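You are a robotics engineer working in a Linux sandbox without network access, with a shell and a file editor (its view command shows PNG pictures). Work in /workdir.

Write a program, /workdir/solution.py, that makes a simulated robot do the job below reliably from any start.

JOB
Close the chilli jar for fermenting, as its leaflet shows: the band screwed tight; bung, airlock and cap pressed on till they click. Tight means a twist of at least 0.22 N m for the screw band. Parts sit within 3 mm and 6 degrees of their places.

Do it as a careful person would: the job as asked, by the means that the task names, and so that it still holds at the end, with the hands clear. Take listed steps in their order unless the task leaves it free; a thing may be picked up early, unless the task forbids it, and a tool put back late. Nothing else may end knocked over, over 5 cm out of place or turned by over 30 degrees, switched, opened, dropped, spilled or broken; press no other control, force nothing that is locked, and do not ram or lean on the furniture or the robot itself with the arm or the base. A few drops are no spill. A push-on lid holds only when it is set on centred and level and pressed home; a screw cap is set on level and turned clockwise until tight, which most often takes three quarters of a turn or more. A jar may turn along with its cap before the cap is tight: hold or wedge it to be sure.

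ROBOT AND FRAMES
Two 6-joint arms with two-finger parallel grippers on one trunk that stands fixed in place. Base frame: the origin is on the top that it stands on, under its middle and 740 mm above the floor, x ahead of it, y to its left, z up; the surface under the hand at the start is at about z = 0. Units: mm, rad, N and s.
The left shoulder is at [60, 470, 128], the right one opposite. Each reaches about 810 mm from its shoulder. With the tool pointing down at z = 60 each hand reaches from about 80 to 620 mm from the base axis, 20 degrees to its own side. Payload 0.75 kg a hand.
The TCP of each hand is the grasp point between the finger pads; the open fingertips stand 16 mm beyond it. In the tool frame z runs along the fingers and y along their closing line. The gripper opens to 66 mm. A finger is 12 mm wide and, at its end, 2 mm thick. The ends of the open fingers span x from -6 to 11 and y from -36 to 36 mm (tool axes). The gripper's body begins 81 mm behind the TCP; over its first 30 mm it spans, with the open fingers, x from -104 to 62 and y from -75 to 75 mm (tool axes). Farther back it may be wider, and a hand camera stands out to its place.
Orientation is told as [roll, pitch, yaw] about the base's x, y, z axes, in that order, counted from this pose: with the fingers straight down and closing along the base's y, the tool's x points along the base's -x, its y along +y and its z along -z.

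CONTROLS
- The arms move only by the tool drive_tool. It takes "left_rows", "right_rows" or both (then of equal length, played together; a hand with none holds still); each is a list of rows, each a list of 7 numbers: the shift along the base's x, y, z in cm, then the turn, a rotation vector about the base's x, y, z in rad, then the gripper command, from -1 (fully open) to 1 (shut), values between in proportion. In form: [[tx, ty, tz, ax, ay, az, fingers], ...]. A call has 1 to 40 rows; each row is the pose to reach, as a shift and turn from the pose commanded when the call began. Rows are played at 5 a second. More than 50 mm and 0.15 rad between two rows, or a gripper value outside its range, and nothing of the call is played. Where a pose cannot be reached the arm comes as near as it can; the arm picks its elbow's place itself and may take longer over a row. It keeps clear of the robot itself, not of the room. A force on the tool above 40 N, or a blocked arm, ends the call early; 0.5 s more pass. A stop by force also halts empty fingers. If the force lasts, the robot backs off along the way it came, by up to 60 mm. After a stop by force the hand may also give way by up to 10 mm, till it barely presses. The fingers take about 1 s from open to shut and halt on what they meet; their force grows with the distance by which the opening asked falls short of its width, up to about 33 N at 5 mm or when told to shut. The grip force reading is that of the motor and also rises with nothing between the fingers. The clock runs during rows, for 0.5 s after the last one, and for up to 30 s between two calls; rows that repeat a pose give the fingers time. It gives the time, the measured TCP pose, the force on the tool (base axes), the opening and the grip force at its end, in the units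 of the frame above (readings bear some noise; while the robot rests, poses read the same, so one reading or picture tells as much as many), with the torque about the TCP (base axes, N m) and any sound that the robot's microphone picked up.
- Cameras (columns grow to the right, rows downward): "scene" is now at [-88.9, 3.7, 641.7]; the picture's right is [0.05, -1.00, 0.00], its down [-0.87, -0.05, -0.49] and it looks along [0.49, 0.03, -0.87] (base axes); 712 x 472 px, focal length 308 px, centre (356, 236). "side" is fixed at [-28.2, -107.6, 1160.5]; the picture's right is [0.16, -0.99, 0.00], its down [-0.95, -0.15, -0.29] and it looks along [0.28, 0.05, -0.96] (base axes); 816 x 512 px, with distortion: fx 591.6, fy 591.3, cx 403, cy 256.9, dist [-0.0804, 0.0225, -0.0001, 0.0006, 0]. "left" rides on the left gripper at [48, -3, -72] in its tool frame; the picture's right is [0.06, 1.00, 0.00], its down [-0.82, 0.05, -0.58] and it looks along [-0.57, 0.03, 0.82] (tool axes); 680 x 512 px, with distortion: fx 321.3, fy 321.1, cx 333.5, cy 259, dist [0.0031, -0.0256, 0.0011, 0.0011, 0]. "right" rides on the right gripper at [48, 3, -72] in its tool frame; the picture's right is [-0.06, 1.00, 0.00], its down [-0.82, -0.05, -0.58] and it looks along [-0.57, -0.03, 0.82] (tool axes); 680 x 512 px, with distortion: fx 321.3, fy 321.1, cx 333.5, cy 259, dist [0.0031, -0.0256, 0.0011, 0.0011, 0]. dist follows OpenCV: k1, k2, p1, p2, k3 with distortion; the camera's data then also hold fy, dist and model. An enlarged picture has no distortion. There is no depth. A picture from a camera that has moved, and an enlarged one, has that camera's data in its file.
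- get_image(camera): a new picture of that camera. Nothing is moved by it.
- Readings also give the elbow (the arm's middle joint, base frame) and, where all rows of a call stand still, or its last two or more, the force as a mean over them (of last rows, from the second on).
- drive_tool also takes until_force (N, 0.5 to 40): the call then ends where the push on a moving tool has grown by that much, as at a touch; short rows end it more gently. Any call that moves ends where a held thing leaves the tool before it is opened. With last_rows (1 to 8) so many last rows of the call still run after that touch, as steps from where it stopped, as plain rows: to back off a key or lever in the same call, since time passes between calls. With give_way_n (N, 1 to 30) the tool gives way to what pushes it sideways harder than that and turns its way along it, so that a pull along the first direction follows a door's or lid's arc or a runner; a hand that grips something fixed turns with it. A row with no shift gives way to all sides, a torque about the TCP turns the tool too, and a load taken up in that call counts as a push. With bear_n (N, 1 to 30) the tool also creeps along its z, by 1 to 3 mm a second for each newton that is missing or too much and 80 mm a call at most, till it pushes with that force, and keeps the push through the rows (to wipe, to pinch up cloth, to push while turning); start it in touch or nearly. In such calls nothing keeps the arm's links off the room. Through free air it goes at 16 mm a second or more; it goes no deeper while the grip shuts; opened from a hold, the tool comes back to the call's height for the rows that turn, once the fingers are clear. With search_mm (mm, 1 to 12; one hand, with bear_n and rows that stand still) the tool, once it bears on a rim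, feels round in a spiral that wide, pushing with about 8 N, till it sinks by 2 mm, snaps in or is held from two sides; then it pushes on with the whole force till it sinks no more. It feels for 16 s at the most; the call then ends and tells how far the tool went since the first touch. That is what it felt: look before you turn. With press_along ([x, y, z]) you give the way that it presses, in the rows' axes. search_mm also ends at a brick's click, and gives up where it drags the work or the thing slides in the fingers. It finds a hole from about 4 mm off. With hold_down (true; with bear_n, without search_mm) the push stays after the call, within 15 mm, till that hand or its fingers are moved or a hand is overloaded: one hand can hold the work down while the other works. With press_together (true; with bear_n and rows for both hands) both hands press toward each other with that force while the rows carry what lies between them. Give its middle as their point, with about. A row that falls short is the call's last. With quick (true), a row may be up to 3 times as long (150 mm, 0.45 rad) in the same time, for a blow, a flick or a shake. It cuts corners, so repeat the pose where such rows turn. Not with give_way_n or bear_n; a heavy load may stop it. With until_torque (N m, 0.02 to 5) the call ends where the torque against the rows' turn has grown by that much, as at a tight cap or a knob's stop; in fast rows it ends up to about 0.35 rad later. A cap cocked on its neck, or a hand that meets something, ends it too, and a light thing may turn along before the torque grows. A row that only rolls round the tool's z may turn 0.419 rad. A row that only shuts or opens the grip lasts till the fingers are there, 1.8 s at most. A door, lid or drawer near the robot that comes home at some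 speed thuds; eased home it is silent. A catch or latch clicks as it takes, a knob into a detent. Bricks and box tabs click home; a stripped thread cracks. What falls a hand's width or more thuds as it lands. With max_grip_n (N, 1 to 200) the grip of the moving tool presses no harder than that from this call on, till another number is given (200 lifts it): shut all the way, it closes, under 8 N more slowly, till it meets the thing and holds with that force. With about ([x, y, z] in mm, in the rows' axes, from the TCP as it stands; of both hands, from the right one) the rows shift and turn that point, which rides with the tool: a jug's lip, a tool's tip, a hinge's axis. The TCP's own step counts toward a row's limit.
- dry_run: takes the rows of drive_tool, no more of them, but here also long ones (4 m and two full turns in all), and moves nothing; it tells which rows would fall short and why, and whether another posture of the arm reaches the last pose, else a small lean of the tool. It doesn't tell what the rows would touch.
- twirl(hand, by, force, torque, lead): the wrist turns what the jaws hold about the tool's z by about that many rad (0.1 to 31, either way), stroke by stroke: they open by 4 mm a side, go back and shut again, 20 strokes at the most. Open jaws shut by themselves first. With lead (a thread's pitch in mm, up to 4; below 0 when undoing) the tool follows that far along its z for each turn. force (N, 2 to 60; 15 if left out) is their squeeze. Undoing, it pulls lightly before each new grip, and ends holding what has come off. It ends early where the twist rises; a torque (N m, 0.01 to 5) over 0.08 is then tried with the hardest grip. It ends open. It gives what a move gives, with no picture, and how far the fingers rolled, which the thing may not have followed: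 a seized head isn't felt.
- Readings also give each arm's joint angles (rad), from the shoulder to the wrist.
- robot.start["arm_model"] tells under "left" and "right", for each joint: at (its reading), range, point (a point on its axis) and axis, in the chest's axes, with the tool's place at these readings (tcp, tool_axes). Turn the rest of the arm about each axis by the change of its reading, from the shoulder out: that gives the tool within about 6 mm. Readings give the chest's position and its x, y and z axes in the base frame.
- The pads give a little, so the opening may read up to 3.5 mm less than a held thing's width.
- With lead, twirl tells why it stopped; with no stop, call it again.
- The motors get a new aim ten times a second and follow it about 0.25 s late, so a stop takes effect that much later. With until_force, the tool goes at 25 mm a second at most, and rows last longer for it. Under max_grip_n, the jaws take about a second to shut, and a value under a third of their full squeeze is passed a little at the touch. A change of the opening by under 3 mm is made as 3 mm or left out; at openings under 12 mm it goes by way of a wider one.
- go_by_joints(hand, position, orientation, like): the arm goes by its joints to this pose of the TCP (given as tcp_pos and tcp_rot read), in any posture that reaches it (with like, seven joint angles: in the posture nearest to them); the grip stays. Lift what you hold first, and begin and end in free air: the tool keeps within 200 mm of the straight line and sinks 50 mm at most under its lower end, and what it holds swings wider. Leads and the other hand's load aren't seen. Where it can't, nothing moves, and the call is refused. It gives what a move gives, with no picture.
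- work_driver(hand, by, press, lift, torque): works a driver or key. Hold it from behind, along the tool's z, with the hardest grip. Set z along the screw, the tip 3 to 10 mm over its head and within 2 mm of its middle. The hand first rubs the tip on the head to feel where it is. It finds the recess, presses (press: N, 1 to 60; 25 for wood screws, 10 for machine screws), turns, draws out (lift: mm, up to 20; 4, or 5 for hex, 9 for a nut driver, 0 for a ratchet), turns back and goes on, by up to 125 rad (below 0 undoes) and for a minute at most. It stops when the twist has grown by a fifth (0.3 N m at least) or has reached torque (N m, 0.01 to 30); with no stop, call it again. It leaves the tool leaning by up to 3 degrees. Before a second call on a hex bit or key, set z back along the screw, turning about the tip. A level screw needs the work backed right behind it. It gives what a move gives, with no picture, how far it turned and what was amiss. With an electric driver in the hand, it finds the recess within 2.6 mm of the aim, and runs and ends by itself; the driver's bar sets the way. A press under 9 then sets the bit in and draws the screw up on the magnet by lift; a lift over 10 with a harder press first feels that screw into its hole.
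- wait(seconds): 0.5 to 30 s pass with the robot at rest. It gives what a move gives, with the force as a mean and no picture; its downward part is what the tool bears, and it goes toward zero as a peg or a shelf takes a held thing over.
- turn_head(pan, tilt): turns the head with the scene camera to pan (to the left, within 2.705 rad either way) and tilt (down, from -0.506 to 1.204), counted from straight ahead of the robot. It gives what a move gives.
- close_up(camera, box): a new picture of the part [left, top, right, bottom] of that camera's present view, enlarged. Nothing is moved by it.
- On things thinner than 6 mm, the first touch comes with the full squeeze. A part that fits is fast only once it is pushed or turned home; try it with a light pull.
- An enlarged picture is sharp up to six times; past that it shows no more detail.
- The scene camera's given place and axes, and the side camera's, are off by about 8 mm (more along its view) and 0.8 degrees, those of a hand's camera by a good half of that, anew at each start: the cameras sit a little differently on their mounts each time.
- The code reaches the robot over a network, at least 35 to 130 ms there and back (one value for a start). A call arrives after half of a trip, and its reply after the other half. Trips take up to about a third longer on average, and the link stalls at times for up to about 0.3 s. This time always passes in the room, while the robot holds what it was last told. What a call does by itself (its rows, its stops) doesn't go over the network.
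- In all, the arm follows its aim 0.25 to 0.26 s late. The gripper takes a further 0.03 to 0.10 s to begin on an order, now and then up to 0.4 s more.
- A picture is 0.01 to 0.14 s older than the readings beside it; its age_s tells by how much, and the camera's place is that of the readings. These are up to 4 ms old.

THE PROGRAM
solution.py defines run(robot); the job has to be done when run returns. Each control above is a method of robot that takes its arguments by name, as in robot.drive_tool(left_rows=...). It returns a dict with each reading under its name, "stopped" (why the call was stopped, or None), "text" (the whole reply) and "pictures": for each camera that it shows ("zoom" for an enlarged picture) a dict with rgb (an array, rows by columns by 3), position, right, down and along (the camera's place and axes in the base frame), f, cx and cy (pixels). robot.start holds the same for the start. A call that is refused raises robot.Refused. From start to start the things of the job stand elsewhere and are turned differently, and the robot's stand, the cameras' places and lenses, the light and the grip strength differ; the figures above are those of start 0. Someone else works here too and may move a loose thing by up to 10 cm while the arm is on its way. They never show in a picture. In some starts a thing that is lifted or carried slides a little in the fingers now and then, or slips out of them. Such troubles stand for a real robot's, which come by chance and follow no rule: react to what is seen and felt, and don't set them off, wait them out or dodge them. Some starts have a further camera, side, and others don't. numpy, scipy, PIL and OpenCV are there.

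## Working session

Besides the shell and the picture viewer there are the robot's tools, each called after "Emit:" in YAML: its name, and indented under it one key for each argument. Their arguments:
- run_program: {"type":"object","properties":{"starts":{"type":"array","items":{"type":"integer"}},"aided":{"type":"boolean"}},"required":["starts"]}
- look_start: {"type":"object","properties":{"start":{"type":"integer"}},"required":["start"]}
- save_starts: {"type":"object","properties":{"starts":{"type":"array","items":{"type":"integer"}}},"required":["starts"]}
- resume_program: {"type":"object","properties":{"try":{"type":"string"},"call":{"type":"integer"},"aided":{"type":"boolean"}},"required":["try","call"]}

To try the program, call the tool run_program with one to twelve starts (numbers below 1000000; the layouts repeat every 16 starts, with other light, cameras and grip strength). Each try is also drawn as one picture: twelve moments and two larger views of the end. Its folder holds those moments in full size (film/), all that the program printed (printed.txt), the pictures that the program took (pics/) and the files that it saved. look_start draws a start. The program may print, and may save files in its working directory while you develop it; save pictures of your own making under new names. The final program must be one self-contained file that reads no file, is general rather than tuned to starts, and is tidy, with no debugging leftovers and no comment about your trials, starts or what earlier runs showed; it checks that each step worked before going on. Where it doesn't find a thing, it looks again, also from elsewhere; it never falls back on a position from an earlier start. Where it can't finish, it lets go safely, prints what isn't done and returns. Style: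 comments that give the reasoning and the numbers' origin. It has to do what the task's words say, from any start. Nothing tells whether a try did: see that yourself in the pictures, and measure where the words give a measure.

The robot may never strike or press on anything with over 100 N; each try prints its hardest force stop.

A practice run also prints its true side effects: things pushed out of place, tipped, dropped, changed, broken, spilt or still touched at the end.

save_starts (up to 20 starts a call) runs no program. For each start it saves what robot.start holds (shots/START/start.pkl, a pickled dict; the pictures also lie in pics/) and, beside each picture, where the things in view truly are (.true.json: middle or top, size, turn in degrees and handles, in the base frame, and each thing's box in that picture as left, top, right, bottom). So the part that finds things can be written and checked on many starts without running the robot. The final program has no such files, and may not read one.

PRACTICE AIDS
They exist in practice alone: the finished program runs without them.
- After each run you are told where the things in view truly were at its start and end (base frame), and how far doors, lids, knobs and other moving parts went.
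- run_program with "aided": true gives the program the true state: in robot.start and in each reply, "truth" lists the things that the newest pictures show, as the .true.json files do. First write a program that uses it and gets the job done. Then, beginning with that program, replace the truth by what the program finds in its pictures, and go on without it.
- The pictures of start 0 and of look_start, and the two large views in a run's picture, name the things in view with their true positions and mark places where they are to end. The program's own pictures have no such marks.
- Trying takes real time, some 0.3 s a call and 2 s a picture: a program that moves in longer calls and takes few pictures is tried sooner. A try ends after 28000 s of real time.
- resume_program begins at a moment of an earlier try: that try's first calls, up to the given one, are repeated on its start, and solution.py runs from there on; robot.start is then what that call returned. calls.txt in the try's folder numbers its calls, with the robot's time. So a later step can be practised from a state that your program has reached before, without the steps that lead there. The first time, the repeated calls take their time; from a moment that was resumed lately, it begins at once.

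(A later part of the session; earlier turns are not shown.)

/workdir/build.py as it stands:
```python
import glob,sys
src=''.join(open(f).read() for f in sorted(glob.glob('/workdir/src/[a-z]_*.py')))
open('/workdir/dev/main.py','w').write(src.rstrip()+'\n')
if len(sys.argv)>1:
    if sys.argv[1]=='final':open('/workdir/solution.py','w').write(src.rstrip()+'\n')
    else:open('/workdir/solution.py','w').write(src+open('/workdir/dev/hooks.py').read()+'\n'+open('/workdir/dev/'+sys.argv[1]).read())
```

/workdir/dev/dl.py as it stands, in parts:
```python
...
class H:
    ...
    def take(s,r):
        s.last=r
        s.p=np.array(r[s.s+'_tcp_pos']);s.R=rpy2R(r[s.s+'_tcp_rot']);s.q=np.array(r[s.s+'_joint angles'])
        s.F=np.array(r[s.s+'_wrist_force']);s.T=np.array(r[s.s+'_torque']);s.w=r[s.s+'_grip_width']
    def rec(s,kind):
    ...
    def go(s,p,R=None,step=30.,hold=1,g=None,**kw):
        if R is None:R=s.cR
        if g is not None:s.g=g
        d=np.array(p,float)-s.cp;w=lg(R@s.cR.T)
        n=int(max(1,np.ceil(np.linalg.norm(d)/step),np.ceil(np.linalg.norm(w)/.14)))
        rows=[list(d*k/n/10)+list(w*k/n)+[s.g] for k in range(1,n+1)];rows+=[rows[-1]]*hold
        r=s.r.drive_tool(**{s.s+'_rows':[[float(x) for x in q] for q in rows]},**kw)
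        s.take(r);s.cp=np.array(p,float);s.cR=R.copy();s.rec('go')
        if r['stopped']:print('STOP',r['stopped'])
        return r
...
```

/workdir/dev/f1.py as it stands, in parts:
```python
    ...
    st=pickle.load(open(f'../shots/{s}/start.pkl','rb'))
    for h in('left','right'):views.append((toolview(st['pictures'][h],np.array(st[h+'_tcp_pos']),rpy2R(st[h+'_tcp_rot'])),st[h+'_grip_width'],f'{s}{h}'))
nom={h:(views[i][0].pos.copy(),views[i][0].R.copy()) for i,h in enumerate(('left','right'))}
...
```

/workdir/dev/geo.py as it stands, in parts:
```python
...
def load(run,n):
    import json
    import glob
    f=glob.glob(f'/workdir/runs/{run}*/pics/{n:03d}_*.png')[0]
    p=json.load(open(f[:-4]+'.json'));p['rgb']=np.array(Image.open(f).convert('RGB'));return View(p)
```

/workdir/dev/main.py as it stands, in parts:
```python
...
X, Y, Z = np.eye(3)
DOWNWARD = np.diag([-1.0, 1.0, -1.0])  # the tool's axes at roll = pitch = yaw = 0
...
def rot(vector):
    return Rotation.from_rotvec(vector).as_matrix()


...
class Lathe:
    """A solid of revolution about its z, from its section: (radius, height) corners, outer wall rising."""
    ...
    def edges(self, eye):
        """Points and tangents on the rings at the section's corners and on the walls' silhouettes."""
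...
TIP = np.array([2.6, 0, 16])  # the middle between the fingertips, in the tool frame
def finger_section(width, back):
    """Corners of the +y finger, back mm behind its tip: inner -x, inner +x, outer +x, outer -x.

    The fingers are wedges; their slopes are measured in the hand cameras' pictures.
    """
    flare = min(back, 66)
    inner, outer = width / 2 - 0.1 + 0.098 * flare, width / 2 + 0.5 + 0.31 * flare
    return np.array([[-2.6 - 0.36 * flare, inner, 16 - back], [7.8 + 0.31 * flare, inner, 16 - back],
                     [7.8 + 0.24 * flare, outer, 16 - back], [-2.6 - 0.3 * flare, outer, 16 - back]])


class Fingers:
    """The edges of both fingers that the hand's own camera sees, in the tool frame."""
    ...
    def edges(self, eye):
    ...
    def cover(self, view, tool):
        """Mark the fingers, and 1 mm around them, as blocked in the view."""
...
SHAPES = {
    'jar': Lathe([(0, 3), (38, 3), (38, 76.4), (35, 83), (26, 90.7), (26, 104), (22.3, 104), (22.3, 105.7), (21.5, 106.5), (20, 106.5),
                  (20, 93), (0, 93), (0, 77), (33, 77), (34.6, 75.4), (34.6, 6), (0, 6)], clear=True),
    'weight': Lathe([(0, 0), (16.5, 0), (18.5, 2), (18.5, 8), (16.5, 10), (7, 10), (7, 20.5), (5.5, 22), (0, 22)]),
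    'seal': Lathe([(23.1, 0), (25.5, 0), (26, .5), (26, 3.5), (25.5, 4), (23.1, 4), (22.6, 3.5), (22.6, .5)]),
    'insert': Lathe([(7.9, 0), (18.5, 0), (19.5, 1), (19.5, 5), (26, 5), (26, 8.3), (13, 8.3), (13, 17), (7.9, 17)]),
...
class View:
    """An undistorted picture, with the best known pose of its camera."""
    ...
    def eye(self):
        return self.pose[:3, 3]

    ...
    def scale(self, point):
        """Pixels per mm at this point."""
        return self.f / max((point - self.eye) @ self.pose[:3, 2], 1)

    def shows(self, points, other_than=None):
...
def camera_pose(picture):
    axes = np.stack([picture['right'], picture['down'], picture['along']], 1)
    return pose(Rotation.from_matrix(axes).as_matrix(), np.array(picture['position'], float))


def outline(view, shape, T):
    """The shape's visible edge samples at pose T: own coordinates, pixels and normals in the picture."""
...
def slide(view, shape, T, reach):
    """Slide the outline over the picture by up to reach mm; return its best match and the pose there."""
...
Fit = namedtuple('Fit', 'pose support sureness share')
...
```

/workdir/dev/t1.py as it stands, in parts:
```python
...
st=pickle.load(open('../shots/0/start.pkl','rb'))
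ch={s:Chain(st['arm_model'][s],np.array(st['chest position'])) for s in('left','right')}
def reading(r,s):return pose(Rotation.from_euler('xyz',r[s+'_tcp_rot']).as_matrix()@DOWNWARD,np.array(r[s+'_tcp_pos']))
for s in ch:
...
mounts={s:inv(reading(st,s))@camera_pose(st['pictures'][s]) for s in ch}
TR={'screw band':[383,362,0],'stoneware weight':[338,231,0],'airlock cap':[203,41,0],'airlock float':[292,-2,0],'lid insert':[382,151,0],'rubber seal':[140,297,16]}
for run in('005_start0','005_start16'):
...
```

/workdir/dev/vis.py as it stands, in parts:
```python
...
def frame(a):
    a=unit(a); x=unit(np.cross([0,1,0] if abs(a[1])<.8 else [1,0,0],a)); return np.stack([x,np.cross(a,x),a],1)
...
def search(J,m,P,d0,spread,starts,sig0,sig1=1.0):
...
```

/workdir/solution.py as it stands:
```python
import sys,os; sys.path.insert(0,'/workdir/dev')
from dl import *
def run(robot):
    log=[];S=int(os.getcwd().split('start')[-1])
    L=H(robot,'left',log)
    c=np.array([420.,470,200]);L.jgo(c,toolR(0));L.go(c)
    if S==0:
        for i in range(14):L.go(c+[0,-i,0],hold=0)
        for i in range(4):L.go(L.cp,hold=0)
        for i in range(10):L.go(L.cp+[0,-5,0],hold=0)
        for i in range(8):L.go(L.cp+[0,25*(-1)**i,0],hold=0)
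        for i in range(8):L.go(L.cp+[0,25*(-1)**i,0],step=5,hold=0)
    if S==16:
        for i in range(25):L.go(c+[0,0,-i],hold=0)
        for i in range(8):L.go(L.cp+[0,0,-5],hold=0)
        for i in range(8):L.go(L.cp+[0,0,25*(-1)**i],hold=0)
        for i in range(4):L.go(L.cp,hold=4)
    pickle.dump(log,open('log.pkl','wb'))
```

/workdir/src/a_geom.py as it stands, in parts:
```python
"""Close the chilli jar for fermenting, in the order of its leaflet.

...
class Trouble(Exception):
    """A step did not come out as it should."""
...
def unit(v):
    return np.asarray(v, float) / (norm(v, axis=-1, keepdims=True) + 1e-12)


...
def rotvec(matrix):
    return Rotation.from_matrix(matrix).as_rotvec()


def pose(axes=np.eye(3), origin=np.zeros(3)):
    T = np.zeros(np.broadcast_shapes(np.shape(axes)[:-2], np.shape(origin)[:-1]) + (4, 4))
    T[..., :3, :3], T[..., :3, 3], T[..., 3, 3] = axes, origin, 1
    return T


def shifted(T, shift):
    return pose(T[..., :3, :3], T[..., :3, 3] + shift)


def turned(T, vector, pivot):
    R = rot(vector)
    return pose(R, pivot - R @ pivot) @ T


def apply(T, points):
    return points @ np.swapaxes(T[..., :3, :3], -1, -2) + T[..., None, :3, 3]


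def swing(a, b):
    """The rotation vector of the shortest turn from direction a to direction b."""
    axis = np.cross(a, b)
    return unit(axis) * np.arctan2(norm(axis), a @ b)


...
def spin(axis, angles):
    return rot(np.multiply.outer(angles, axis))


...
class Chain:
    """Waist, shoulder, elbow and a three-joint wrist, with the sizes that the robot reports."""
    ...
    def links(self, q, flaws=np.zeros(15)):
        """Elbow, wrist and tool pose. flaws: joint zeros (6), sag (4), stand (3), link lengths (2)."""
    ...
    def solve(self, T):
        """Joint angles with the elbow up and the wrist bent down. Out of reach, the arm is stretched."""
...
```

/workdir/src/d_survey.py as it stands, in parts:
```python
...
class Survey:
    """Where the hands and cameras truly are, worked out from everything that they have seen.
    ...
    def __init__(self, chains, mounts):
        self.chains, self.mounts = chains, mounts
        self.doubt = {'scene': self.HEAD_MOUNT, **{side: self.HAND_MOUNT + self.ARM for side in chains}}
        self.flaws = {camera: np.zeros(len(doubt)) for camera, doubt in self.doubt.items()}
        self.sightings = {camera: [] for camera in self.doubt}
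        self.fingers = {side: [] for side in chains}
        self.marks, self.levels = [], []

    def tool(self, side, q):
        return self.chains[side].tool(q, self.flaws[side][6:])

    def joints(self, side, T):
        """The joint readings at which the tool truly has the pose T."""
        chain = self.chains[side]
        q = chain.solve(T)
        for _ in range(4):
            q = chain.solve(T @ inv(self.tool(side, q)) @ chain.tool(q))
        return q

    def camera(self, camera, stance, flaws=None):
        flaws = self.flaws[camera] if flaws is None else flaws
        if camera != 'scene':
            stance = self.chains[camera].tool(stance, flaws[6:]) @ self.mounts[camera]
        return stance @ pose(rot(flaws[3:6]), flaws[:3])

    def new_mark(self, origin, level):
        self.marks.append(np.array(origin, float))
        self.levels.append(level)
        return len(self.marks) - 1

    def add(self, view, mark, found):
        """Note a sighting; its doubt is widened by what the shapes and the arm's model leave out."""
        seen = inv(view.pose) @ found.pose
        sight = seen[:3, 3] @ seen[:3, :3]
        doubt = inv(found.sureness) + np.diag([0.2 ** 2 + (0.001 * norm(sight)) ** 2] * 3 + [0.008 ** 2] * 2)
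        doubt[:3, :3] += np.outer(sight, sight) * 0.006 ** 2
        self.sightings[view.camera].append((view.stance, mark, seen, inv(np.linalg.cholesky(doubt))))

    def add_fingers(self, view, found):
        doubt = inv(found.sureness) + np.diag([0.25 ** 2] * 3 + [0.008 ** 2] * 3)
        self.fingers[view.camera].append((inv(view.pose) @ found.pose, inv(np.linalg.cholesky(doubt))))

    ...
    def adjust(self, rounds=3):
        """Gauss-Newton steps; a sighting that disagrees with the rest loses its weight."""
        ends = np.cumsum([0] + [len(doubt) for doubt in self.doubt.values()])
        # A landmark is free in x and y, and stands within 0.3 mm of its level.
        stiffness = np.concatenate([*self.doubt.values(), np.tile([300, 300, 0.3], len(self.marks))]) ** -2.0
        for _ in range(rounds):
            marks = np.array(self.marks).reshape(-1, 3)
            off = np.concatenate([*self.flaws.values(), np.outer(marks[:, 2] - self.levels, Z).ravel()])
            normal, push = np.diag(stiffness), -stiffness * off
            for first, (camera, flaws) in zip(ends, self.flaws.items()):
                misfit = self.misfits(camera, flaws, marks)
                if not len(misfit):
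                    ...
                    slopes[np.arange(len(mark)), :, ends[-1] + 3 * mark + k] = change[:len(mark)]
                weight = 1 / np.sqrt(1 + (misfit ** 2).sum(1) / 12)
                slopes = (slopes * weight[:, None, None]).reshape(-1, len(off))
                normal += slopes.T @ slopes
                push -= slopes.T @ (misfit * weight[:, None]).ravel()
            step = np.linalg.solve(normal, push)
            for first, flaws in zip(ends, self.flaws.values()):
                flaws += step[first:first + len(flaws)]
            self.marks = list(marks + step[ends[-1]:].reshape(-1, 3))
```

```bash
cd /workdir/src; python3 - <<'E'
p='d_survey.py';s=open(p).read()
s=s.replace("""        self.marks, self.levels = [], []

""","""        self.marks, self.levels = [], []
        self.ends = np.cumsum([0] + [len(doubt) for doubt in self.doubt.values()])
        self.adjust(1)

""")
s=s.replace("        ends = np.cumsum([0] + [len(doubt) for doubt in self.doubt.values()])\n","        ends = self.ends\n")
s=s.replace("""            self.marks = list(marks + step[ends[-1]:].reshape(-1, 3))
""","""            self.marks = list(marks + step[ends[-1]:].reshape(-1, 3))
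        self.covariance = inv(normal)

    def scatter(self, view, point, mark=None):
        \"\"\"The standard deviation, in mm, of where this point (or landmark) will show in the view.\"\"\"
        flaws, first = self.flaws[view.camera], self.ends[list(self.flaws).index(view.camera)]
        slopes = np.zeros((3, len(self.covariance)))
        local = inv(view.pose) @ np.r_[point, 1]
        base = self.camera(view.camera, view.stance) @ local
        for k, step in enumerate(np.eye(len(flaws)) * 1e-5):
            slopes[:, first + k] = (self.camera(view.camera, view.stance, flaws + step) @ local - base)[:3] / 1e-5
        if mark is not None:
            slopes[:, self.ends[-1] + 3 * mark:][:, :3] = -np.eye(3)
        return np.sqrt(np.linalg.eigvalsh(slopes @ self.covariance @ slopes.T)[-1])
""")
open(p,'w').write(s)
E
cat > e_arm.py <<'E'
# ---------------------------------------------------------------- moving one arm

class Lost(Trouble):
    """The part has left the fingers."""


def tool_reading(reply, side):
    axes = Rotation.from_euler('xyz', reply[side + '_tcp_rot']).as_matrix() @ DOWNWARD
    return pose(axes, np.array(reply[side + '_tcp_pos']))


class Arm:
    """Moves the true tool along true paths, through joints that stick."""

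    # A joint follows its aim only once the aim leads by this much (found by stepping to and fro).
    STICTION = np.array([4.5, 8.5, 7.5, 2.0, 2.5, 4.0]) / 1000
    DROOP = np.array([0, 14, 11, 0, 0, 0]) / 1000  # and gravity holds it this far past its aim
    WIDEST = 66.0

    def __init__(self, robot, side, survey):
        self.robot, self.side, self.survey, self.chain = robot, side, survey, survey.chains[side]
        self.lead = np.zeros(6)  # how far each joint's aim is ahead of it, within its stiction
        self.q = self.chain.solve(tool_reading(robot.start, side))
        self.grip = -1.0
        self.held, self.hold = None, None  # the thing in the fingers, and its pose in the tool frame
        self.note(robot.start)

    @property
    def tool(self):
        return self.survey.tool(self.side, self.q)

    def note_joints(self, q):
        self.lead = np.clip(self.lead - (q - self.q), -self.STICTION, self.STICTION)
        self.q = q

    def note(self, reply):
        self.note_joints(self.chain.solve(tool_reading(reply, self.side)))
        self.width = reply[self.side + '_grip_width']
        self.force = np.array(reply.get(self.side + '_mean force', reply[self.side + '_wrist_force']))
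        self.torque = np.array(reply[self.side + '_torque'])

    def drive(self, rows, **options):
        """rows: shifts in mm and rotation vectors."""
        rows = [[*map(float, row[:3] / 10), *map(float, row[3:]), float(self.grip)] for row in np.array(rows, float)]
        reply = self.robot.drive_tool(**{self.side + '_rows': rows}, **options)
        self.note(reply)
        return reply

    def play(self, path, **options):
        """Run through these joint angles, one a row, with each aim leading its joint's motion."""
        start, lead, aims = self.q, self.lead, []
        origin = self.chain.tool(start + lead - self.DROOP)
        for q, step in zip(path, np.diff([start, *path], axis=0)):
            lead = lead + (np.sign(step) * self.STICTION - lead) * np.minimum(np.abs(step) / 0.0008, 1) ** 2
            aims.append(q + lead - self.DROOP)
        aims = self.chain.tool(aims + aims[-1:])
        self.lead = lead + path[-1] - start  # note() takes off what the joints really did
        reply = self.drive(np.c_[aims[:, :3, 3] - origin[:3, 3], rotvec(aims[:, :3, :3] @ origin[:3, :3].T)], **options)
        # A joint that has come along is at the edge of its stiction, whatever the sums say.
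        dragged = (np.abs(self.q - start) > 0.004) & (np.abs(lead) > 0.99 * self.STICTION)
        self.lead = np.where(dragged, lead, self.lead)
        return reply

    def spaced(self, corners, pace):
        """Joint angles along a polyline, at most pace mm and 0.11 rad of the tool's motion apart."""
        fine = np.vstack([np.linspace(a, b, 30) for a, b in zip(corners, corners[1:])])
        T = self.chain.tool(fine)
        turns = norm(rotvec(T[1:, :3, :3] @ np.swapaxes(T[:-1, :3, :3], 1, 2)), axis=1)
        rows = np.r_[0, np.cumsum(np.maximum(norm(np.diff(T[:, :3, 3], axis=0), axis=1) / pace, turns / 0.11) + 1e-9)]
        n = int(rows[-1]) + 1
        # The first and last rows are half as long, for a soft start and stop.
        marks = np.r_[(np.arange(n) + 0.5) * rows[-1] / n, rows[-1]]
        return np.stack([np.interp(marks, rows, joint) for joint in fine.T], 1)

    def travel(self, corners):
        """Go through free air. A call lands some 4 % of its length off, so a long way ends with a short call."""
        path = self.spaced([self.q, *corners], 35)
        ends = [*range(20, len(path) - 4, 20), *([len(path) - 3] if len(path) > 6 else [])]
        for piece in np.split(path, ends):
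            self.demand(self.play(self.spaced([self.q, piece[0]], 25)[1:-1].tolist() + piece.tolist()))

    def glide(self, T, pace=15.0, **options):
        """One straight move of the true tool to the pose T."""
        here = self.tool
        shift, turn = T[:3, 3] - here[:3, 3], rotvec(T[:3, :3] @ here[:3, :3].T)
        n = int(max(norm(shift) / pace, norm(turn) / 0.08)) + 1
        share = np.arange(1, n + 1)[:, None] / n
        poses = pose(rot(share * turn) @ here[:3, :3], here[:3, 3] + share * shift)
        return self.play(self.survey.joints(self.side, poses), **options)

    def miss(self, T):
        """How far the tool is from T: sideways and in height (mm), and turned (rad)."""
        off = T[:3, 3] - self.tool[:3, 3]
        return norm(off[:2]), abs(off[2]), norm(rotvec(T[:3, :3] @ self.tool[:3, :3].T))

    def go(self, T, within=2.0, pace=15.0):
        for _ in range(5):
            self.demand(self.glide(T, pace))
            sideways, height, turn = self.miss(T)
            if sideways < within and height < within + 0.5 and turn < 0.01 + 0.005 * within:
                return
        if max(sideways, height) > within + 3:
            raise Trouble('the %s arm does not get to its pose' % self.side)

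    def demand(self, reply):
        if reply['stopped']:
            raise Trouble('the %s arm was stopped: %s' % (self.side, reply['stopped']))

    def open_to(self, width):
        self.grip = np.clip(1 - 2 * width / self.WIDEST, -1, 1)
        return self.drive(np.zeros((2, 6)))

    def squeeze(self, force):
        self.grip = 1.0
        return self.drive(np.zeros((4, 6)), max_grip_n=force)

    def look(self, points=None):
        """A picture from this hand; an enlarged one if there are points to frame."""
        if points is None:
            picture = self.robot.get_image(camera=self.side)['pictures'][self.side]
        else:
            lens = self.robot.start['pictures'][self.side]
            local = apply(inv(self.survey.camera(self.side, self.q)), points)
            box = frame_box(lens, [lens['cx'], lens['cy']] + lens['f'] * local[:, :2] / np.maximum(local[:, 2:], 1))
            picture = self.robot.close_up(camera=self.side, box=box)['pictures']['zoom']
        self.note_joints(self.chain.solve(camera_pose(picture) @ inv(self.survey.mounts[self.side])))
        view = View(picture, self.side, self.q)
        view.pose = self.survey.camera(self.side, self.q)
        Fingers(self.width).cover(view, self.tool)
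        return view


def frame_box(lens, pixels):
    """A box of the picture's own proportions around these pixels, enlarging five times at most."""
    size = np.array(lens['rgb'].shape[1::-1])
    low, high = np.clip(pixels.min(0), 0, size), np.clip(pixels.max(0), 0, size)
    half = np.clip(((high - low) / size).max(), 0.2, 1) * size / 2
    middle = np.clip((low + high) / 2, half, size - half)
    return [int(v) for v in (*(middle - half), *(middle + half))]


E
cat > f_room.py <<'E'
# ---------------------------------------------------------------- keeping clear of things

def hand_balls(width):
    """The hand as balls (x, y, z, radius) in the tool frame; the body's size is the robot's own figure."""
    balls = []
    for back in (0, 6, 12, 20, 30, 42, 54, 66, 80):
        corners = finger_section(width, back)
        corners = np.vstack([corners, (corners + np.roll(corners, 1, 0)) / 2])
        balls += [[*corner * [1, side, 1], back / 20] for corner in corners for side in (-1, 1)]
    for x, y in itertools.product(np.linspace(-92, 50, 8), np.linspace(-63, 63, 7)):
        balls.append([x, y, -93, 18])
    balls += [[48, 0, -80, 22], [-85, 0, -125, 35], [40, 0, -125, 35], [-35, 0, -125, 45], [0, 0, -160, 45]]
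    return np.array(balls)


class Room:
    """Upright posts (x, y, radius, top) that stand for everything on the table."""

    # The robot's own mast, leaning back from its foot.
    MAST = [(10, 0, 58, 20), (5, 0, 28, 80), (-15, 0, 28, 180), (-40, 0, 28, 300), (-70, 0, 30, 700)]

    def __init__(self, posts, far, sides):
        self.posts = np.array(self.MAST + list(posts), float)
        self.far, self.sides = far, sides

    def gap(self, centres, radii, table=True):
        """The least gap between any of these balls and the room, over the last axis."""
        x, y, z = np.moveaxis(centres, -1, 0)
        # Beyond the parts stand things that were not surveyed: leaflets ahead, other work at the sides.
        gaps = [np.maximum(self.far - x, z - 290), np.maximum(np.minimum(y - self.sides[0], self.sides[1] - y), z - 130)]
        if table:
            gaps.append(z + 12)  # a fingertip may come right down to the table
            gaps.append(np.where(radii > 2, z - 4, 99))
        least = np.min(gaps, 0)
        for px, py, radius, top in self.posts:
            out, up = np.hypot(x - px, y - py) - radius, z - top
            least = np.minimum(least, np.where((out > 0) & (up > 0), np.hypot(out, up), np.maximum(out, up)))
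        return (least - radii).min(-1)

    def clearance(self, arm, q, width, load=None):
        """The least gap of the hand, the forearm and a load (balls in the tool frame) at these joint angles."""
        elbow, wrist, T = arm.chain.links(q, arm.survey.flaws[arm.side][6:])
        balls = hand_balls(width) if load is None else np.vstack([hand_balls(width), load])
        centres = apply(T, balls[:, :3])
        forearm = wrist[..., None, :] + np.linspace(0, 1, 7)[:, None] * (elbow - wrist)[..., None, :]
        own_stand = norm(centres[..., :2] - arm.chain.shoulder[:2], axis=-1) - balls[:, 3] - 60
        return np.min([self.gap(centres, balls[:, 3]), self.gap(forearm, np.full(7, 40.0)), own_stand.min(-1)], 0)

    def route(self, arm, goal, load=None):
        """The corners of a way to these joint angles: straight if that is clear, else up, over and down."""
        def raised(q, height, ahead):
            _, wrist, T = arm.chain.links(q)
            to = wrist - arm.chain.shoulder + [ahead, 0, max(height - wrist[2], 0)]
            to[:2] *= min(1, np.sqrt(max(585 ** 2 - to[2] ** 2, 1)) / norm(to[:2]))
            return arm.chain.solve(shifted(T, arm.chain.shoulder + to - wrist))

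        ends = self.clearance(arm, np.array([arm.q, goal]), arm.width, load)
        ways = [[goal]] + [[raised(arm.q, height, ahead), raised(goal, height, ahead), goal]
                           for ahead in (0, 50, -50, 110) for height in range(320, 520, 30)]
        best = (-np.inf, None)
        for corners in ways:
            path = arm.spaced([arm.q, *corners], 12)
            # The margin is 20 mm, but for the first and last steps, which start from the ends' own gaps.
            steps = np.arange(len(path))
            need = np.minimum(20, np.minimum(ends[0] - 2 + steps, ends[1] - 2 + steps[::-1]))
            slack = (self.clearance(arm, path, arm.width, load) - need).min()
            if arm.chain.spare(path).min() > -0.15 and slack > best[0]:
                best = (slack, corners)
            if best[0] >= 0:
                break
        if best[0] < -12:
            raise Trouble('no clear way for the %s arm' % arm.side)
        return best[1]


E
cat > h_job.py <<'E'
# ---------------------------------------------------------------- the job

Part = namedtuple('Part', 'onto seat rim width grip squeeze leans')
PARTS = {
    'weight': Part('jar', 77, 106.5, 14, 14.5, 20, (0,)),
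    'seal': Part('jar', 104, 106.5, 52, 0.5, 3, (0,)),
    'insert': Part('jar', 103, 108, 26, 10, 20, (0, 15)),
    'band': Part('jar', 94.3, 112, 60.4, 6, 33, (0,)),
    'bung': Part('insert', 9, 17, 23, 10.5, 33, (0, 15, 30)),
    'airlock': Part('bung', 2, 18, 32, 42, 33, (0, 15, 30)),
    'float': Part('airlock', 20, 66, 20, 30, 12, (0, 15, 30)),
    'cap': Part('airlock', 56, 66, 39, 3.5, 33, (0, 15, 30)),
}
SPINS = pose(spin(Z, np.radians(np.arange(0, 360, 15))))
Plan = namedtuple('Plan', 'cost arm hold pick place')


class Thing:
    def __init__(self, name):
        self.name, self.shape, self.part = name, SHAPES[name], PARTS.get(name)
        self.pose, self.mark, self.fitted = None, None, False

    @property
    def middle(self):
        return apply(self.pose, self.shape.middle[None])[0]

    def corners(self, T=None, margin=0.0):
        r, h = self.shape.radius + margin, self.shape.height
        ring = r * spin(Z, np.arange(8) * np.pi / 4)[..., 0]
        return apply(self.pose if T is None else T, np.vstack([ring - Z * margin, ring + Z * (h + margin)]))

    def posts(self):
        if self.name == 'jar':
            return [(*self.pose[:2, 3], 38, 86), (*self.pose[:2, 3], 28, 107)]
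        shape, axis = self.shape, self.pose[:3, 2]
        if abs(axis[2]) > 0.9:
            return [(*self.middle[:2], shape.radius, self.middle[2] + shape.height / 2)]
        n = int(shape.height / shape.radius) + 1
        spots = apply(self.pose, np.outer((np.arange(n) + 0.5) / n * shape.height, Z))
        return [(x, y, np.hypot(shape.radius, shape.height / n / 2), z + shape.radius) for x, y, z in spots]


class Job:
    def __init__(self, robot):
        self.robot, start = robot, robot.start
        sides = ('left', 'right')
        chains = {side: Chain(start['arm_model'][side], np.array(start['chest position'])) for side in sides}
        mounts = {side: inv(tool_reading(start, side)) @ camera_pose(start['pictures'][side]) for side in sides}
        self.survey = Survey(chains, mounts)
        self.arms = {side: Arm(robot, side, self.survey) for side in sides}
        self.things = {name: Thing(name) for name in SHAPES}
        self.jar = self.things['jar']
        self.fixtures, self.surveyed = [], set()

    # ---- what stands where

    def held(self):
        return [arm.held for arm in self.arms.values() if arm.held]

    def standing(self):
        return [thing for thing in self.things.values() if thing.pose is not None and thing not in self.held()]

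    def room(self, without=()):
        posts = self.fixtures + [post for thing in self.standing() if thing not in without for post in thing.posts()]
        return Room(posts, self.far, self.sides)

    def set_down(self, thing, T):
        """Note a thing's new place on the table; an upright one serves as a landmark."""
        thing.pose, thing.mark = T, None
        if T[2, 2] > 0.99:
            thing.mark = self.survey.new_mark(T[:3, 3], T[2, 3])

    def adjust(self, view):
        before = self.jar.pose
        self.survey.adjust()
        for thing in self.things.values():
            if thing.mark is not None:
                thing.pose = pose(origin=self.survey.marks[thing.mark])
        for thing in self.things.values():
            if thing.fitted:
                thing.pose = shifted(thing.pose, self.jar.pose[:3, 3] - before[:3, 3])
        view.pose = self.survey.camera(view.camera, view.stance)
        self.furnish(view)

    def furnish(self, view):
        view.solids = [(thing.shape, thing.pose) for thing in self.standing()]
        view.solids += [(arm.held.shape, arm.tool @ arm.hold) for arm in self.arms.values() if arm.held]
        if self.jar.pose is not None:
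            view.solids.append((FILLING, self.jar.pose))

    def track(self, view, thing, slack=3.0):
        """Measure a thing near the place where it is expected."""
        mark = self.jar.mark if thing.fitted else thing.mark
        scatter = self.survey.scatter(view, thing.middle, mark)
        match, T = slide(view, thing.shape, thing.pose, min(3 * scatter + slack, 45))
        found = fit(view, thing.shape, T, [scatter + 3] * 3 + [0.05] * 2)
        return found if found.support > 0.25 and found.share > 0.3 else None

    def sight(self, view):
        """Measure every landmark in the view, the largest first, as each narrows the search for the next."""
        self.furnish(view)
        seen = {}
        marks = [thing for thing in self.standing() if thing.mark is not None
                 and view.shows(thing.corners(), thing.shape).mean() > 0.5]
        for thing in sorted(marks, key=lambda thing: -thing.shape.span * view.scale(thing.middle)):
            found = thing.shape.span * view.scale(thing.middle) > 25 and self.track(view, thing)
            if found:
                seen[thing] = inv(view.pose) @ found.pose, found
                self.survey.add(view, thing.mark, found)
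                self.adjust(view)
        return {thing: found._replace(pose=view.pose @ local) for thing, (local, found) in seen.items()}

    # ---- getting about

    def load(self, arm):
        if arm.held:
            return np.c_[arm.held.corners(arm.hold), np.full(16, 2.0)]

    def travel(self, arm, T):
        arm.travel(self.room().route(arm, self.survey.joints(arm.side, T), self.load(arm)))

    def park(self, arm):
        T = pose(DOWNWARD, arm.chain.shoulder + [240, 0, 190])
        if norm(arm.tool[:3, 3] - T[:3, 3]) > 60:
            self.travel(arm, T)

    def use(self, arm):
        for other in self.arms.values():
            if other is not arm:
                self.park(other)
        if arm.side not in self.surveyed:
            self.calibrate(arm)

    def calibrate(self, arm):
        """Look at the parts from differently turned and leaned poses, then at the hand's own fingers."""
        arm.open_to(66)
        spots = np.array([thing.middle[:2] for thing in self.standing() if thing.mark is not None])
        near = spots[np.argsort(norm(spots - arm.chain.shoulder[:2], axis=1))[:5]]
        aim = np.r_[(near.mean(0) + self.jar.middle[:2]) / 2, 0]
        out = aim - arm.chain.shoulder
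        heading = np.arctan2(out[1], out[0])
        for yaw, lean in ((-1.5, 0.15), (0, -0.35), (0, 0.15), (1.5, 0.15)):
            R = rot(Z * (heading + yaw)) @ rot(Y * lean) @ DOWNWARD
            sightline = R @ unit([-0.35, 0, 1])
            poses = [pose(R, aim - sightline * (height / -sightline[2]) - R @ [48, 0, -72] - unit(out * [1, 1, 0]) * nearer)
                     for nearer in range(0, 300, 30) for height in (250, 290, 330)]
            q = self.survey.joints(arm.side, np.array(poses))
            good = (arm.chain.spare(q) > 0.05) & (self.room().clearance(arm, q, 66) > 40)
            if good.any():
                self.travel(arm, poses[good.argmax()])
                self.sight(arm.look())
        self.see_fingers(arm)
        self.surveyed.add(arm.side)

    def see_fingers(self, arm):
        arm.open_to(30)
        fingers = Fingers(arm.width)
        view = arm.look(apply(arm.tool, fingers.edges(None)[0] * [1.2, 1.2, 1] + Z * 4))
        view.blocked[:] = 0
        found = fit(view, fingers, slide(view, fingers, arm.tool, 5)[1], [2.5] * 3 + [0.02] * 3)
        if found.support > 0.4:
            self.survey.add_fingers(view, found)
            self.adjust(view)
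        return found

    # ---- choosing hand and grasp

    def hold(self, thing, lean):
        """The part's pose in the tool frame, for a tool that leans by this angle to the part's axis."""
        R = rot(Y * lean) @ DOWNWARD
        deeper = min(thing.shape.height / 10, 6) * abs(np.sin(lean))
        return inv(pose(R, Z * thing.part.grip - R @ (TIP - Z * deeper)))

    def opening(self, thing):
        return min(thing.part.width + 18, Arm.WIDEST)

    def best(self, arm, stations, width, room, load=None):
        """The cheapest of several alternatives; stations are the tool poses that each has to pass."""
        q = self.survey.joints(arm.side, np.array(stations))
        spare = arm.chain.spare(q).min(0)
        cost = np.full(len(spare), np.inf)
        good = spare > 0.02
        if good.any():
            gap = room.clearance(arm, q[:, good], width, load).min(0)
            cost[good] = np.where(gap > 2, 30 / np.maximum(gap, 1), np.inf) + 0.3 / (spare[good] + 0.1)
            cost[good] += 0.25 * np.abs(q[0, good, 5]) + 0.5 * np.abs(q[0, good, 3])
        return cost.min(), cost.argmin()

    def plan(self, thing, goals, rise, arms=None):
        axis = thing.pose[:3, 2]
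        if axis[2] > 0.9:
            starts, leans = thing.pose @ SPINS, [s * a for a in thing.part.leans for s in (1, -1)]
        else:
            across = unit(np.cross(Z, axis))
            starts = np.array([pose(np.c_[np.cross(y, axis), y, axis], thing.pose[:3, 3]) for y in (across, -across)])
            leans = [s * a for a in (40, 50, 60, 70, 80, 90) for s in (1, -1)]
        plans, room = [], self.room([thing])
        stack = self.room([thing] + [t for t in self.standing() if t.fitted or t is self.jar])
        for arm, lean in itertools.product(arms or self.arms.values(), np.radians(sorted(set(leans)))):
            hold = self.hold(thing, lean)
            picks, places = starts @ inv(hold), goals @ inv(hold)
            back = picks @ pose(origin=-Z * 60)
            cost, i = self.best(arm, [picks, back, shifted(picks, Z * 40)], self.opening(thing), room)
            more, j = self.best(arm, [places, shifted(places, Z * rise)], self.opening(thing), stack)
            cost += more + 4 * abs(lean) + 2 * (arm.side not in self.surveyed)
            if cost < np.inf:
                plans.append(Plan(cost, arm, hold, picks[i], places[j]))
        return min(plans, key=lambda plan: plan.cost, default=None)

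    # ---- picking and placing

    def rest(self, found, level, sigma=0.6):
        """A fitted pose, drawn toward the known level and slope of the thing at rest."""
        T = found.pose
        axis = T[:3, 2]
        want = Z * np.sign(axis[2]) if abs(axis[2]) > 0.7 else unit(axis * [1, 1, 0])
        rows = [np.r_[T[2, :3], 0, 0] / sigma]
        pulls = [(level - T[2, 3]) / sigma]
        for about in (X, Y) if abs(axis[2]) > 0.7 else [unit(np.cross(Z, axis))]:
            rows.append(np.r_[0, 0, 0, about @ T[:3, :2]] / 0.006)
            pulls.append(about @ swing(axis, want) / 0.006)
        rows = np.array(rows)
        step = np.linalg.solve(found.sureness + rows.T @ rows, rows.T @ pulls)
        return T @ pose(rot(np.r_[step[3:], 0]), step[:3])

    def measure(self, view, thing):
        found = self.sight(view).get(thing) if thing.mark is not None else self.track(view, thing, 8)
        if not found:
            raise Trouble('the %s is not where it was' % thing.name)
        return self.rest(found, thing.pose[2, 3])

    def grasp_pose(self, thing, T, plan):
        """The planned grasp, carried over to the thing's newly measured pose T."""
        planned = plan.pick @ plan.hold
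        if abs(T[2, 2]) > 0.9:
            return shifted(plan.pick, T[:3, 3] - planned[:3, 3])
        turn = swing(unit(planned[:3, 2] * [1, 1, 0]), unit(T[:3, 2] * [1, 1, 0]))
        return shifted(turned(plan.pick, turn, planned[:3, 3]), T[:3, 3] - planned[:3, 3])

    def approach(self, thing, plan):
        arm = plan.arm
        arm.open_to(66)
        self.travel(arm, plan.pick @ pose(origin=-Z * 75))
        view = arm.look()
        self.furnish(view)
        grasp = self.grasp_pose(thing, self.measure(view, thing), plan)
        arm.go(grasp @ pose(origin=-Z * 30))
        view = arm.look(thing.corners(margin=8))
        self.furnish(view)
        grasp = self.grasp_pose(thing, self.measure(view, thing), plan)
        arm.open_to(self.opening(thing))
        return grasp

    def pick(self, thing, plan):
        arm = plan.arm
        grasp = self.approach(thing, plan)
        arm.go(grasp @ pose(origin=-Z * 17), 0.8)
        arm.go(grasp @ pose(origin=-Z * 6), 1.5)
        arm.go(grasp, 0.8)
        arm.squeeze(thing.part.squeeze)
        arm.held, arm.hold, thing.mark = thing, plan.hold, None
        arm.go(shifted(arm.tool, Z * 35), 5)

    def see_hold(self, arm, view):
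        thing = arm.held
        guess = slide(view, thing.shape, arm.tool @ arm.hold, 4)[1]
        found = fit(view, thing.shape, guess, [2] * 3 + [0.08] * 2)
        if found.support < 0.25:
            raise Trouble('the %s is not seen in the fingers' % thing.name)
        arm.hold = inv(arm.tool) @ found.pose
        self.furnish(view)
        return found

    def aligned(self, arm, place, origin, axis=Z):
        """The tool pose near `place` that puts the held part's origin and axis here."""
        T = place @ arm.hold
        return shifted(turned(place, swing(T[:3, 2], axis), T[:3, 3]), origin - T[:3, 3])

    def aim(self, arm, plan):
        """Measure the held part and what it goes onto in one picture; return the latter's pose."""
        thing, base = arm.held, self.things[arm.held.part.onto]
        rim = apply(base.pose, thing.part.rim * Z[None])[0]
        view = arm.look(np.vstack([thing.corners(arm.tool @ arm.hold, 4), rim + 40 * SPINS[:, :3, 0]]))
        self.furnish(view)
        self.see_hold(arm, view)
        return self.measure(view, base)

    def bring(self, thing, plan):
        """Carry the part over its seat; return the tool pose that would seat it."""
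        arm, part, base = plan.arm, thing.part, self.things[thing.part.onto]
        aside = -unit(plan.place[:3, 0] * [1, 1, 0]) * 18
        self.travel(arm, self.aligned(arm, plan.place, base.pose[:3, 3] + Z * (part.rim + 45) + aside))
        T = self.aim(arm, plan)
        arm.go(self.aligned(arm, plan.place, T[:3, 3] + Z * (part.rim + 18)), 1)
        seated = self.aligned(arm, plan.place, apply(T, part.seat * Z[None])[0])
        arm.go(shifted(seated, Z * (part.rim - part.seat + 8)), 0.8)
        arm.go(shifted(seated, Z * (part.rim - part.seat + 2)), 0.4)
        return seated

    def seat_plan(self, thing):
        part, base = thing.part, self.things[thing.part.onto]
        return self.plan(thing, shifted(SPINS, base.pose[:3, 3] + Z * part.seat), part.rim - part.seat + 45)

    def let_go(self, arm, gap=5):
        thing = arm.held
        thing.pose = arm.tool @ arm.hold
        arm.open_to(thing.part.width + gap)
        arm.held = None


FILLING = Lathe([(0, 3), (34, 3), (34, 75), (0, 75)])


E
cat > /workdir/dev/hooks.py <<'E'

# ================= dev hooks
import os,re,json,pickle,time,traceback,io
from PIL import Image
np.set_printoptions(precision=2,suppress=True,linewidth=220)
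START=int(re.search(r'start(\d+)',os.getcwd()).group(1)) if 'start' in os.getcwd() else 0
LOG=open('log.txt','w',buffering=1)
def log(*a):print(*a,file=LOG)
class Spy:
    def __init__(s,r,n=0):s._r=r;s.start=r.start;s.Refused=r.Refused;s.n=n;s.t=r.start['time'];s.last=r.start
    def __getattr__(s,k):
        f=getattr(s._r,k)
        def g(**kw):
            r=f(**kw);s.n+=1;s.t=r.get('time',s.t)
            if 'time' in r:s.last=r
            if k in('drive_tool','twirl','wait'):
                h='left' if 'left_rows' in kw or kw.get('hand')=='left' else 'right'
                rows=kw.get(h+'_rows',[[0]*7]);o={a:b for a,b in kw.items() if 'rows' not in a}
                extra=[l for l in r['text'].split('\n') if not re.match(r'(time|left_|right_|chest|head)',l)]
                log(f'  #{s.n} t{s.t:.0f} {h[0]} n{len(rows)}',np.array(rows[-1][:3])*10,o or '','p',r[h+'_tcp_pos'],'F',r[h+'_wrist_force'],'T',r[h+'_torque'],'w',r[h+'_grip_width'],r[h+'_grasp_force'],*extra)
            return r
        return g
_vi=View.__init__
SPY=[None];VIEWS=[]
def _init(self,picture,camera,stance):
    _vi(self,picture,camera,stance);self.n=SPY[0].n if SPY[0] else 0;self.drawn=[];self.picture=picture
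    flush();VIEWS.append(self)
View.__init__=_init
def flush():
    while VIEWS:
        v=VIEWS.pop();im=v.rgb.copy()
        for px,col in v.drawn:
            for p in px:cv2.circle(im,tuple(np.round(p*8).astype(int)),5,col,-1,cv2.LINE_AA,3)
        cv2.drawContours(im,cv2.findContours(v.blocked,cv2.RETR_LIST,cv2.CHAIN_APPROX_SIMPLE)[0],-1,(0,160,255),1)
        cv2.putText(im,str(v.n),(5,22),0,.8,(255,0,255),2)
        os.makedirs('v',exist_ok=True);Image.fromarray(im).save(f'v/{v.n:03d}.jpg',quality=88)
        d=dict(camera=v.camera,stance=v.stance,pose=v.pose,blocked=np.packbits(v.blocked),solids=[(NAMES.get(id(s),'fill'),T) for s,T in v.solids],fits=getattr(v,'fits',[]))
        pickle.dump(d,open(f'v/{v.n:03d}.pkl','wb'))
NAMES={id(s):n for n,s in SHAPES.items()}
_fit=fit
def fit(view,shape,guess,sigma,*a,**k):
    f=_fit(view,shape,guess,sigma,*a,**k);nm=NAMES.get(id(shape),'fingers')
    if f.pose is not None:
        if f.support>.2:view.drawn.append((outline(view,shape,f.pose)[1][::2],(0,255,0)))
        view.fits=getattr(view,'fits',[])+[(nm,tuple(f))]
        log(f'  v{view.n} {nm} sup {f.support:.2f} sh {f.share:.2f} at',f.pose[:3,3].round(1),'ax',np.degrees(f.pose[:3,2]).round(1),'d',(f.pose-guess)[:3,3].round(1))
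    else:log(f'  v{view.n} {nm} nofit')
    return f
class _P(pickle.Pickler):
    def persistent_id(s,o):
        if isinstance(o,Spy):return ('robot',)
        if isinstance(o,Lathe):return ('shape',NAMES[id(o)])
        if isinstance(o,type) and o.__name__ in('Job','Arm','Thing','Survey','Chain','Plan','Part','Fit'):return ('cls',o.__name__)
class _U(pickle.Unpickler):
    def persistent_load(s,p):return SPY[0] if p[0]=='robot' else SHAPES[p[1]] if p[0]=='shape' else globals()[p[1]]
def save(name,job,**more):
    _P(open(f'ck_{name}.pkl','wb')).dump((SPY[0].n,SPY[0].start,job,more));log('CHECKPOINT',name,'call',SPY[0].n)
def restore(robot,path):
    SPY[0]=Spy(robot);n,start,job,more=_U(open('/workdir/runs/'+path,'rb')).load();SPY[0].n=n;SPY[0].start=start
    for t in job.things.values():t.part=PARTS.get(t.name)
    return job,more
def truth0():
    t=json.load(open(f'/workdir/shots/{START%16}/pics/000_scene.true.json'));return {x['name']:x for x in next(v for v in t.values() if isinstance(v,list))}
LONG={'jar':'chilli jar','weight':'stoneware weight','seal':'rubber seal','insert':'lid insert','band':'screw band','bung':'rubber bung','airlock':'airlock','float':'airlock float','cap':'airlock cap'}
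E
cat > /workdir/dev/x1.py <<'E'
def seed(job):
    T=truth0();st=job.robot.start
    for n,l in LONG.items():
        t=T[l];th=job.things[n];c=np.array(t['centre'],float)
        if t['tilt']==90:
            a=-np.array([np.cos(np.radians(t['yaw'])),np.sin(np.radians(t['yaw'])),0]);y=np.cross(Z,a)
            job.set_down(th,pose(np.c_[np.cross(y,a),y,a],c-33*a))
        else:job.set_down(th,pose(origin=np.r_[c[:2],t['foot_top_z'][0]]))
    s=job.things['seal'].pose[:2,3]
    job.fixtures=[(370,y,28,28) for y in(-50,-15,20)]+[(*s,50,10)]
    job.far=495;job.sides=(-300,700)
    v=View(st['pictures']['scene'],'scene',camera_pose(st['pictures']['scene']))
    for th in job.things.values():
        if th.mark is not None:
            job.survey.add(v,th.mark,Fit(th.pose,1,np.diag([.1]*3+[10]*2),1))
    job.adjust(v)
def run(robot):
    SPY[0]=robot=Spy(robot);job=Job(robot);seed(job)
    try:
        arm=job.arms['left'];job.use(arm);log(job.survey.flaws['left'][:3],job.survey.flaws['left'][3:16]*1000);save('cal',job)
        th=job.things['weight'];plan=job.seat_plan(th);log('plan',plan.cost,plan.pick,plan.place)
        job.pick(th,plan);save('wp',job,plan=plan)
        seated=job.bring(th,plan);log('hold',arm.hold,plan.hold)
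        for dz in(20,10,4,1,-1):
            arm.glide(shifted(seated,Z*dz),6);log(dz,(arm.tool-seated)[:3,3])
        job.let_go(arm);arm.go(shifted(arm.tool,Z*45),4);arm.open_to(66);th.fitted=True
        v=arm.look(job.jar.corners());job.sight(v);job.track(v,th);save('w',job)
        th=job.things['seal'];plan=job.seat_plan(th);g=job.approach(th,plan);save('s',job,plan=plan,g=g)
    except Exception:traceback.print_exc();log(traceback.format_exc())
    flush()
E
cd /workdir; python3 -c "
import json;t=json.load(open('shots/0/pics/000_scene.true.json'));print(t.keys())"; python3 build.py x1.py; cat > dev/fake.py <<'E'
# kinematic stand-in for quick offline checks of the planning code
import sys,os,pickle,numpy as np
sys.path.insert(0,'/workdir');os.makedirs('/workdir/tmp/x_start0',exist_ok=True);os.chdir('/workdir/tmp/x_start0')
import solution as S,time
class R:
    start=pickle.load(open('/workdir/shots/0/start.pkl','rb'));Refused=ValueError
S.SPY[0]=r=S.Spy(R());job=S.Job(r);S.seed(job)
for n in S.PARTS:
    th=job.things[n];t=time.time()
    if n in('bung','airlock','float','cap'):
        b=job.things[th.part.onto];b.pose=S.shifted(job.jar.pose,S.Z*{'insert':103,'bung':112,'airlock':114}[b.name]);b.fitted=True
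    p=job.seat_plan(th);print(n,round(time.time()-t,2),p and (round(p.cost,1),p.arm.side,job.survey.joints(p.arm.side,p.pick),job.survey.joints(p.arm.side,p.place)))
    if p:t=time.time();print('   ',len(job.room().route(p.arm,job.survey.joints(p.arm.side,p.pick@S.pose(origin=-S.Z*75)))),round(time.time()-t,2))
E
python3 dev/fake.py
```

```text
dict_keys(['time_s', 'things'])Traceback (most recent call last):
  File "/workdir/dev/fake.py", line 12, in <module>
    p=job.seat_plan(th);print(n,round(time.time()-t,2),p and (round(p.cost,1),p.arm.side,job.survey.joints(p.arm.side,p.pick),job.survey.joints(p.arm.side,p.place)))
  File "/workdir/solution.py", line 1035, in seat_plan
    return self.plan(thing, shifted(SPINS, base.pose[:3, 3] + Z * part.seat), part.rim - part.seat + 45)
           ~~~~~~~~~^^^^^^^^^^^^^^^^^^^^^^^^^^^^^^^^^^^^^^^^^^^^^^^^^^^^^^^^^^^^^^^^^^^^^^^^^^^^^^^^^^^^
  File "/workdir/solution.py", line 936, in plan
    cost, i = self.best(arm, [picks, back, shifted(picks, Z * 40)], self.opening(thing), room)
              ~~~~~~~~~^^^^^^^^^^^^^^^^^^^^^^^^^^^^^^^^^^^^^^^^^^^^^^^^^^^^^^^^^^^^^^^^^^^^^^^
  File "/workdir/solution.py", line 912, in best
    q = self.survey.joints(arm.side, np.array(stations))
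  File "/workdir/solution.py", line 433, in joints
    q = chain.solve(T)
  File "/workdir/solution.py", line 112, in solve
    R = spin(-Y, upper + bend) @ spin(Z, waist) @ T[..., :3, :3]
        ~~~~^^^^^^^^^^^^^^^^^^
  File "/workdir/solution.py", line 65, in spin
    return rot(np.multiply.outer(angles, axis))
  File "/workdir/solution.py", line 28, in rot
    return Rotation.from_rotvec(vector).as_matrix()
           ~~~~~~~~~~~~~~~~~~~~^^^^^^^^
  File "scipy/spatial/transform/_rotation.pyx", line 1280, in scipy.spatial.transform._rotation.Rotation.from_rotvec
ValueError: Expected `rot_vec` to have shape (3,) or (N, 3), got (3, 24, 3)
```

```bash
cd /workdir; python3 - <<'E'
p='src/a_geom.py';s=open(p).read()
s=s.replace("""    return Rotation.from_rotvec(vector).as_matrix()
""","""    return Rotation.from_rotvec(np.reshape(vector, (-1, 3))).as_matrix().reshape(np.shape(vector) + (3,))
""")
open(p,'w').write(s)
E
python3 build.py x1.py; python3 dev/fake.py; wc -l src/*
```

```text
weight 0.02 (np.float64(4.4), 'left', array([ 0.71,  0.23,  1.97,  0.  ,  0.94, -0.07]), array([ 1.06,  0.13,  1.82, -0.  ,  1.19,  0.01]))
    3 0.04
seal 0.02 (np.float64(7.8), 'left', array([ 1.14, -0.3 ,  2.6 , -0.  ,  0.84,  0.09]), array([ 1.06,  0.11,  1.79, -0.  ,  1.23,  0.01]))
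    3 0.03
insert 0.06 (np.float64(4.6), 'left', array([ 0.78,  0.48,  1.59,  0.  ,  1.08, -0.79]), array([ 1.06,  0.1 ,  1.78, -0.  ,  1.26,  0.01]))
    3 0.05
band 0.02 (np.float64(5.0), 'left', array([ 0.33,  0.17,  2.09,  0.  ,  0.88, -1.24]), array([ 1.06,  0.12,  1.8 , -0.  ,  1.22,  0.01]))
    3 0.03
bung 0.09 (np.float64(11.1), 'left', array([ 1.04,  0.87,  0.97, -0.44,  0.96, -2.17]), array([ 1.35,  0.08,  1.88, -0.55,  1.25, -1.33]))
    3 0.14
airlock 0.15 (np.float64(9.7), 'left', array([ 1.5 ,  0.6 ,  1.55, -0.86,  0.66,  1.41]), array([ 1.51, -0.  ,  2.05, -0.95,  1.22, -1.23]))
    3 0.05
float 0.1 (np.float64(4.3), 'left', array([ 1.11,  0.69,  1.14, -0.  ,  1.32,  1.11]), array([ 1.06,  0.07,  1.65, -0.  ,  1.42,  0.01]))
    3 0.04
cap 0.12 (np.float64(5.9), 'left', array([ 1.25,  0.49,  1.59,  0.  ,  1.06, -0.32]), array([ 1.06,  0.06,  1.62, -0.  ,  1.46,  0.01]))
    3 0.04
  122 src/a_geom.py
  107 src/b_shapes.py
  174 src/c_vision.py
  114 src/d_survey.py
  141 src/e_arm.py
   75 src/f_room.py
  313 src/h_job.py
 1046 total
```

Emit:
run_program:
  starts: [0]

```text
start 0: the program ran to its end; ended at 40 s after 29 calls; force stops 0; side effects: fj weight is still touched; picture: runs/008_start0/film.png
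truly, at the start (base frame, mm): chilli jar middle [244.0, 145.0, 53.0], turned 110.0 degrees; stoneware weight middle [338.0, 231.0, 11.0], turned -140.0 degrees; rubber seal middle [140.0, 297.0, 18.0], turned 55.0 degrees; lid insert middle [382.0, 151.0, 9.0], turned -54.0 degrees; airlock float middle [292.0, -2.0, 18.0], turned -159.0 degrees; screw band middle [383.0, 362.0, 10.0], turned -52.0 degrees; rubber bung middle [447.0, -39.0, 9.0], turned 165.0 degrees; airlock middle [201.0, -90.0, 16.0], turned -40.0 degrees; airlock cap middle [203.0, 41.0, 7.0], turned -119.0 degrees; oak stave middle [377.0, -425.0, 49.0], turned 180.0 degrees; fermenting jar leaflet middle [614.0, 255.0, 133.0], turned -89.0 degrees; oak stave middle [377.0, -387.0, 49.0], turned 180.0 degrees; oak stave middle [423.0, -425.0, 49.0], turned 180.0 degrees; oak stave middle [377.0, -349.0, 49.0], turned 180.0 degrees; oak stave middle [423.0, -387.0, 49.0], turned 180.0 degrees; top hoop middle [255.0, -470.0, 7.0], turned 90.0 degrees
truly, at the end (base frame, mm): chilli jar middle [266.0, 60.0, 53.0], turned 110.0 degrees; stoneware weight middle [253.0, 128.0, 163.0], turned -155.0 degrees; rubber seal middle [140.0, 297.0, 18.0], turned 55.0 degrees; lid insert middle [382.0, 151.0, 9.0], turned -54.0 degrees; airlock float middle [292.0, -2.0, 18.0], turned -159.0 degrees; screw band middle [383.0, 362.0, 10.0], turned -52.0 degrees; rubber bung middle [447.0, -39.0, 9.0], turned 165.0 degrees; airlock middle [201.0, -90.0, 16.0], turned -40.0 degrees; airlock cap middle [203.0, 41.0, 7.0], turned -119.0 degrees; airlock holder middle [370.0, -15.0, 13.0], turned -90.0 degrees; seal rest middle [140.0, 297.0, 8.0], turned 55.0 degrees; oak stave middle [377.0, -425.0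, 49.0], turned 180.0 degrees; oak stave middle [377.0, -387.0, 49.0], turned 180.0 degrees; oak stave middle [423.0, -425.0, 49.0], turned 180.0 degrees; oak stave middle [377.0, -349.0, 49.0], turned 180.0 degrees; oak stave middle [423.0, -387.0, 49.0], turned 180.0 degrees
Traceback (most recent call last):
  File "solution.py", line 1134, in run
    seated=job.bring(th,plan);log('hold',arm.hold,plan.hold)
  File "solution.py", line 1026, in bring
    T = self.aim(arm, plan)
  File "solution.py", line 1019, in aim
    return self.measure(view, base)
           ~~~~~~~~~~~~^^^^^^^^^^^^
  File "solution.py", line 962, in measure
    raise Trouble('the %s is not where it was' % thing.name)
<run_path>.Trouble: the jar is not where it was
```

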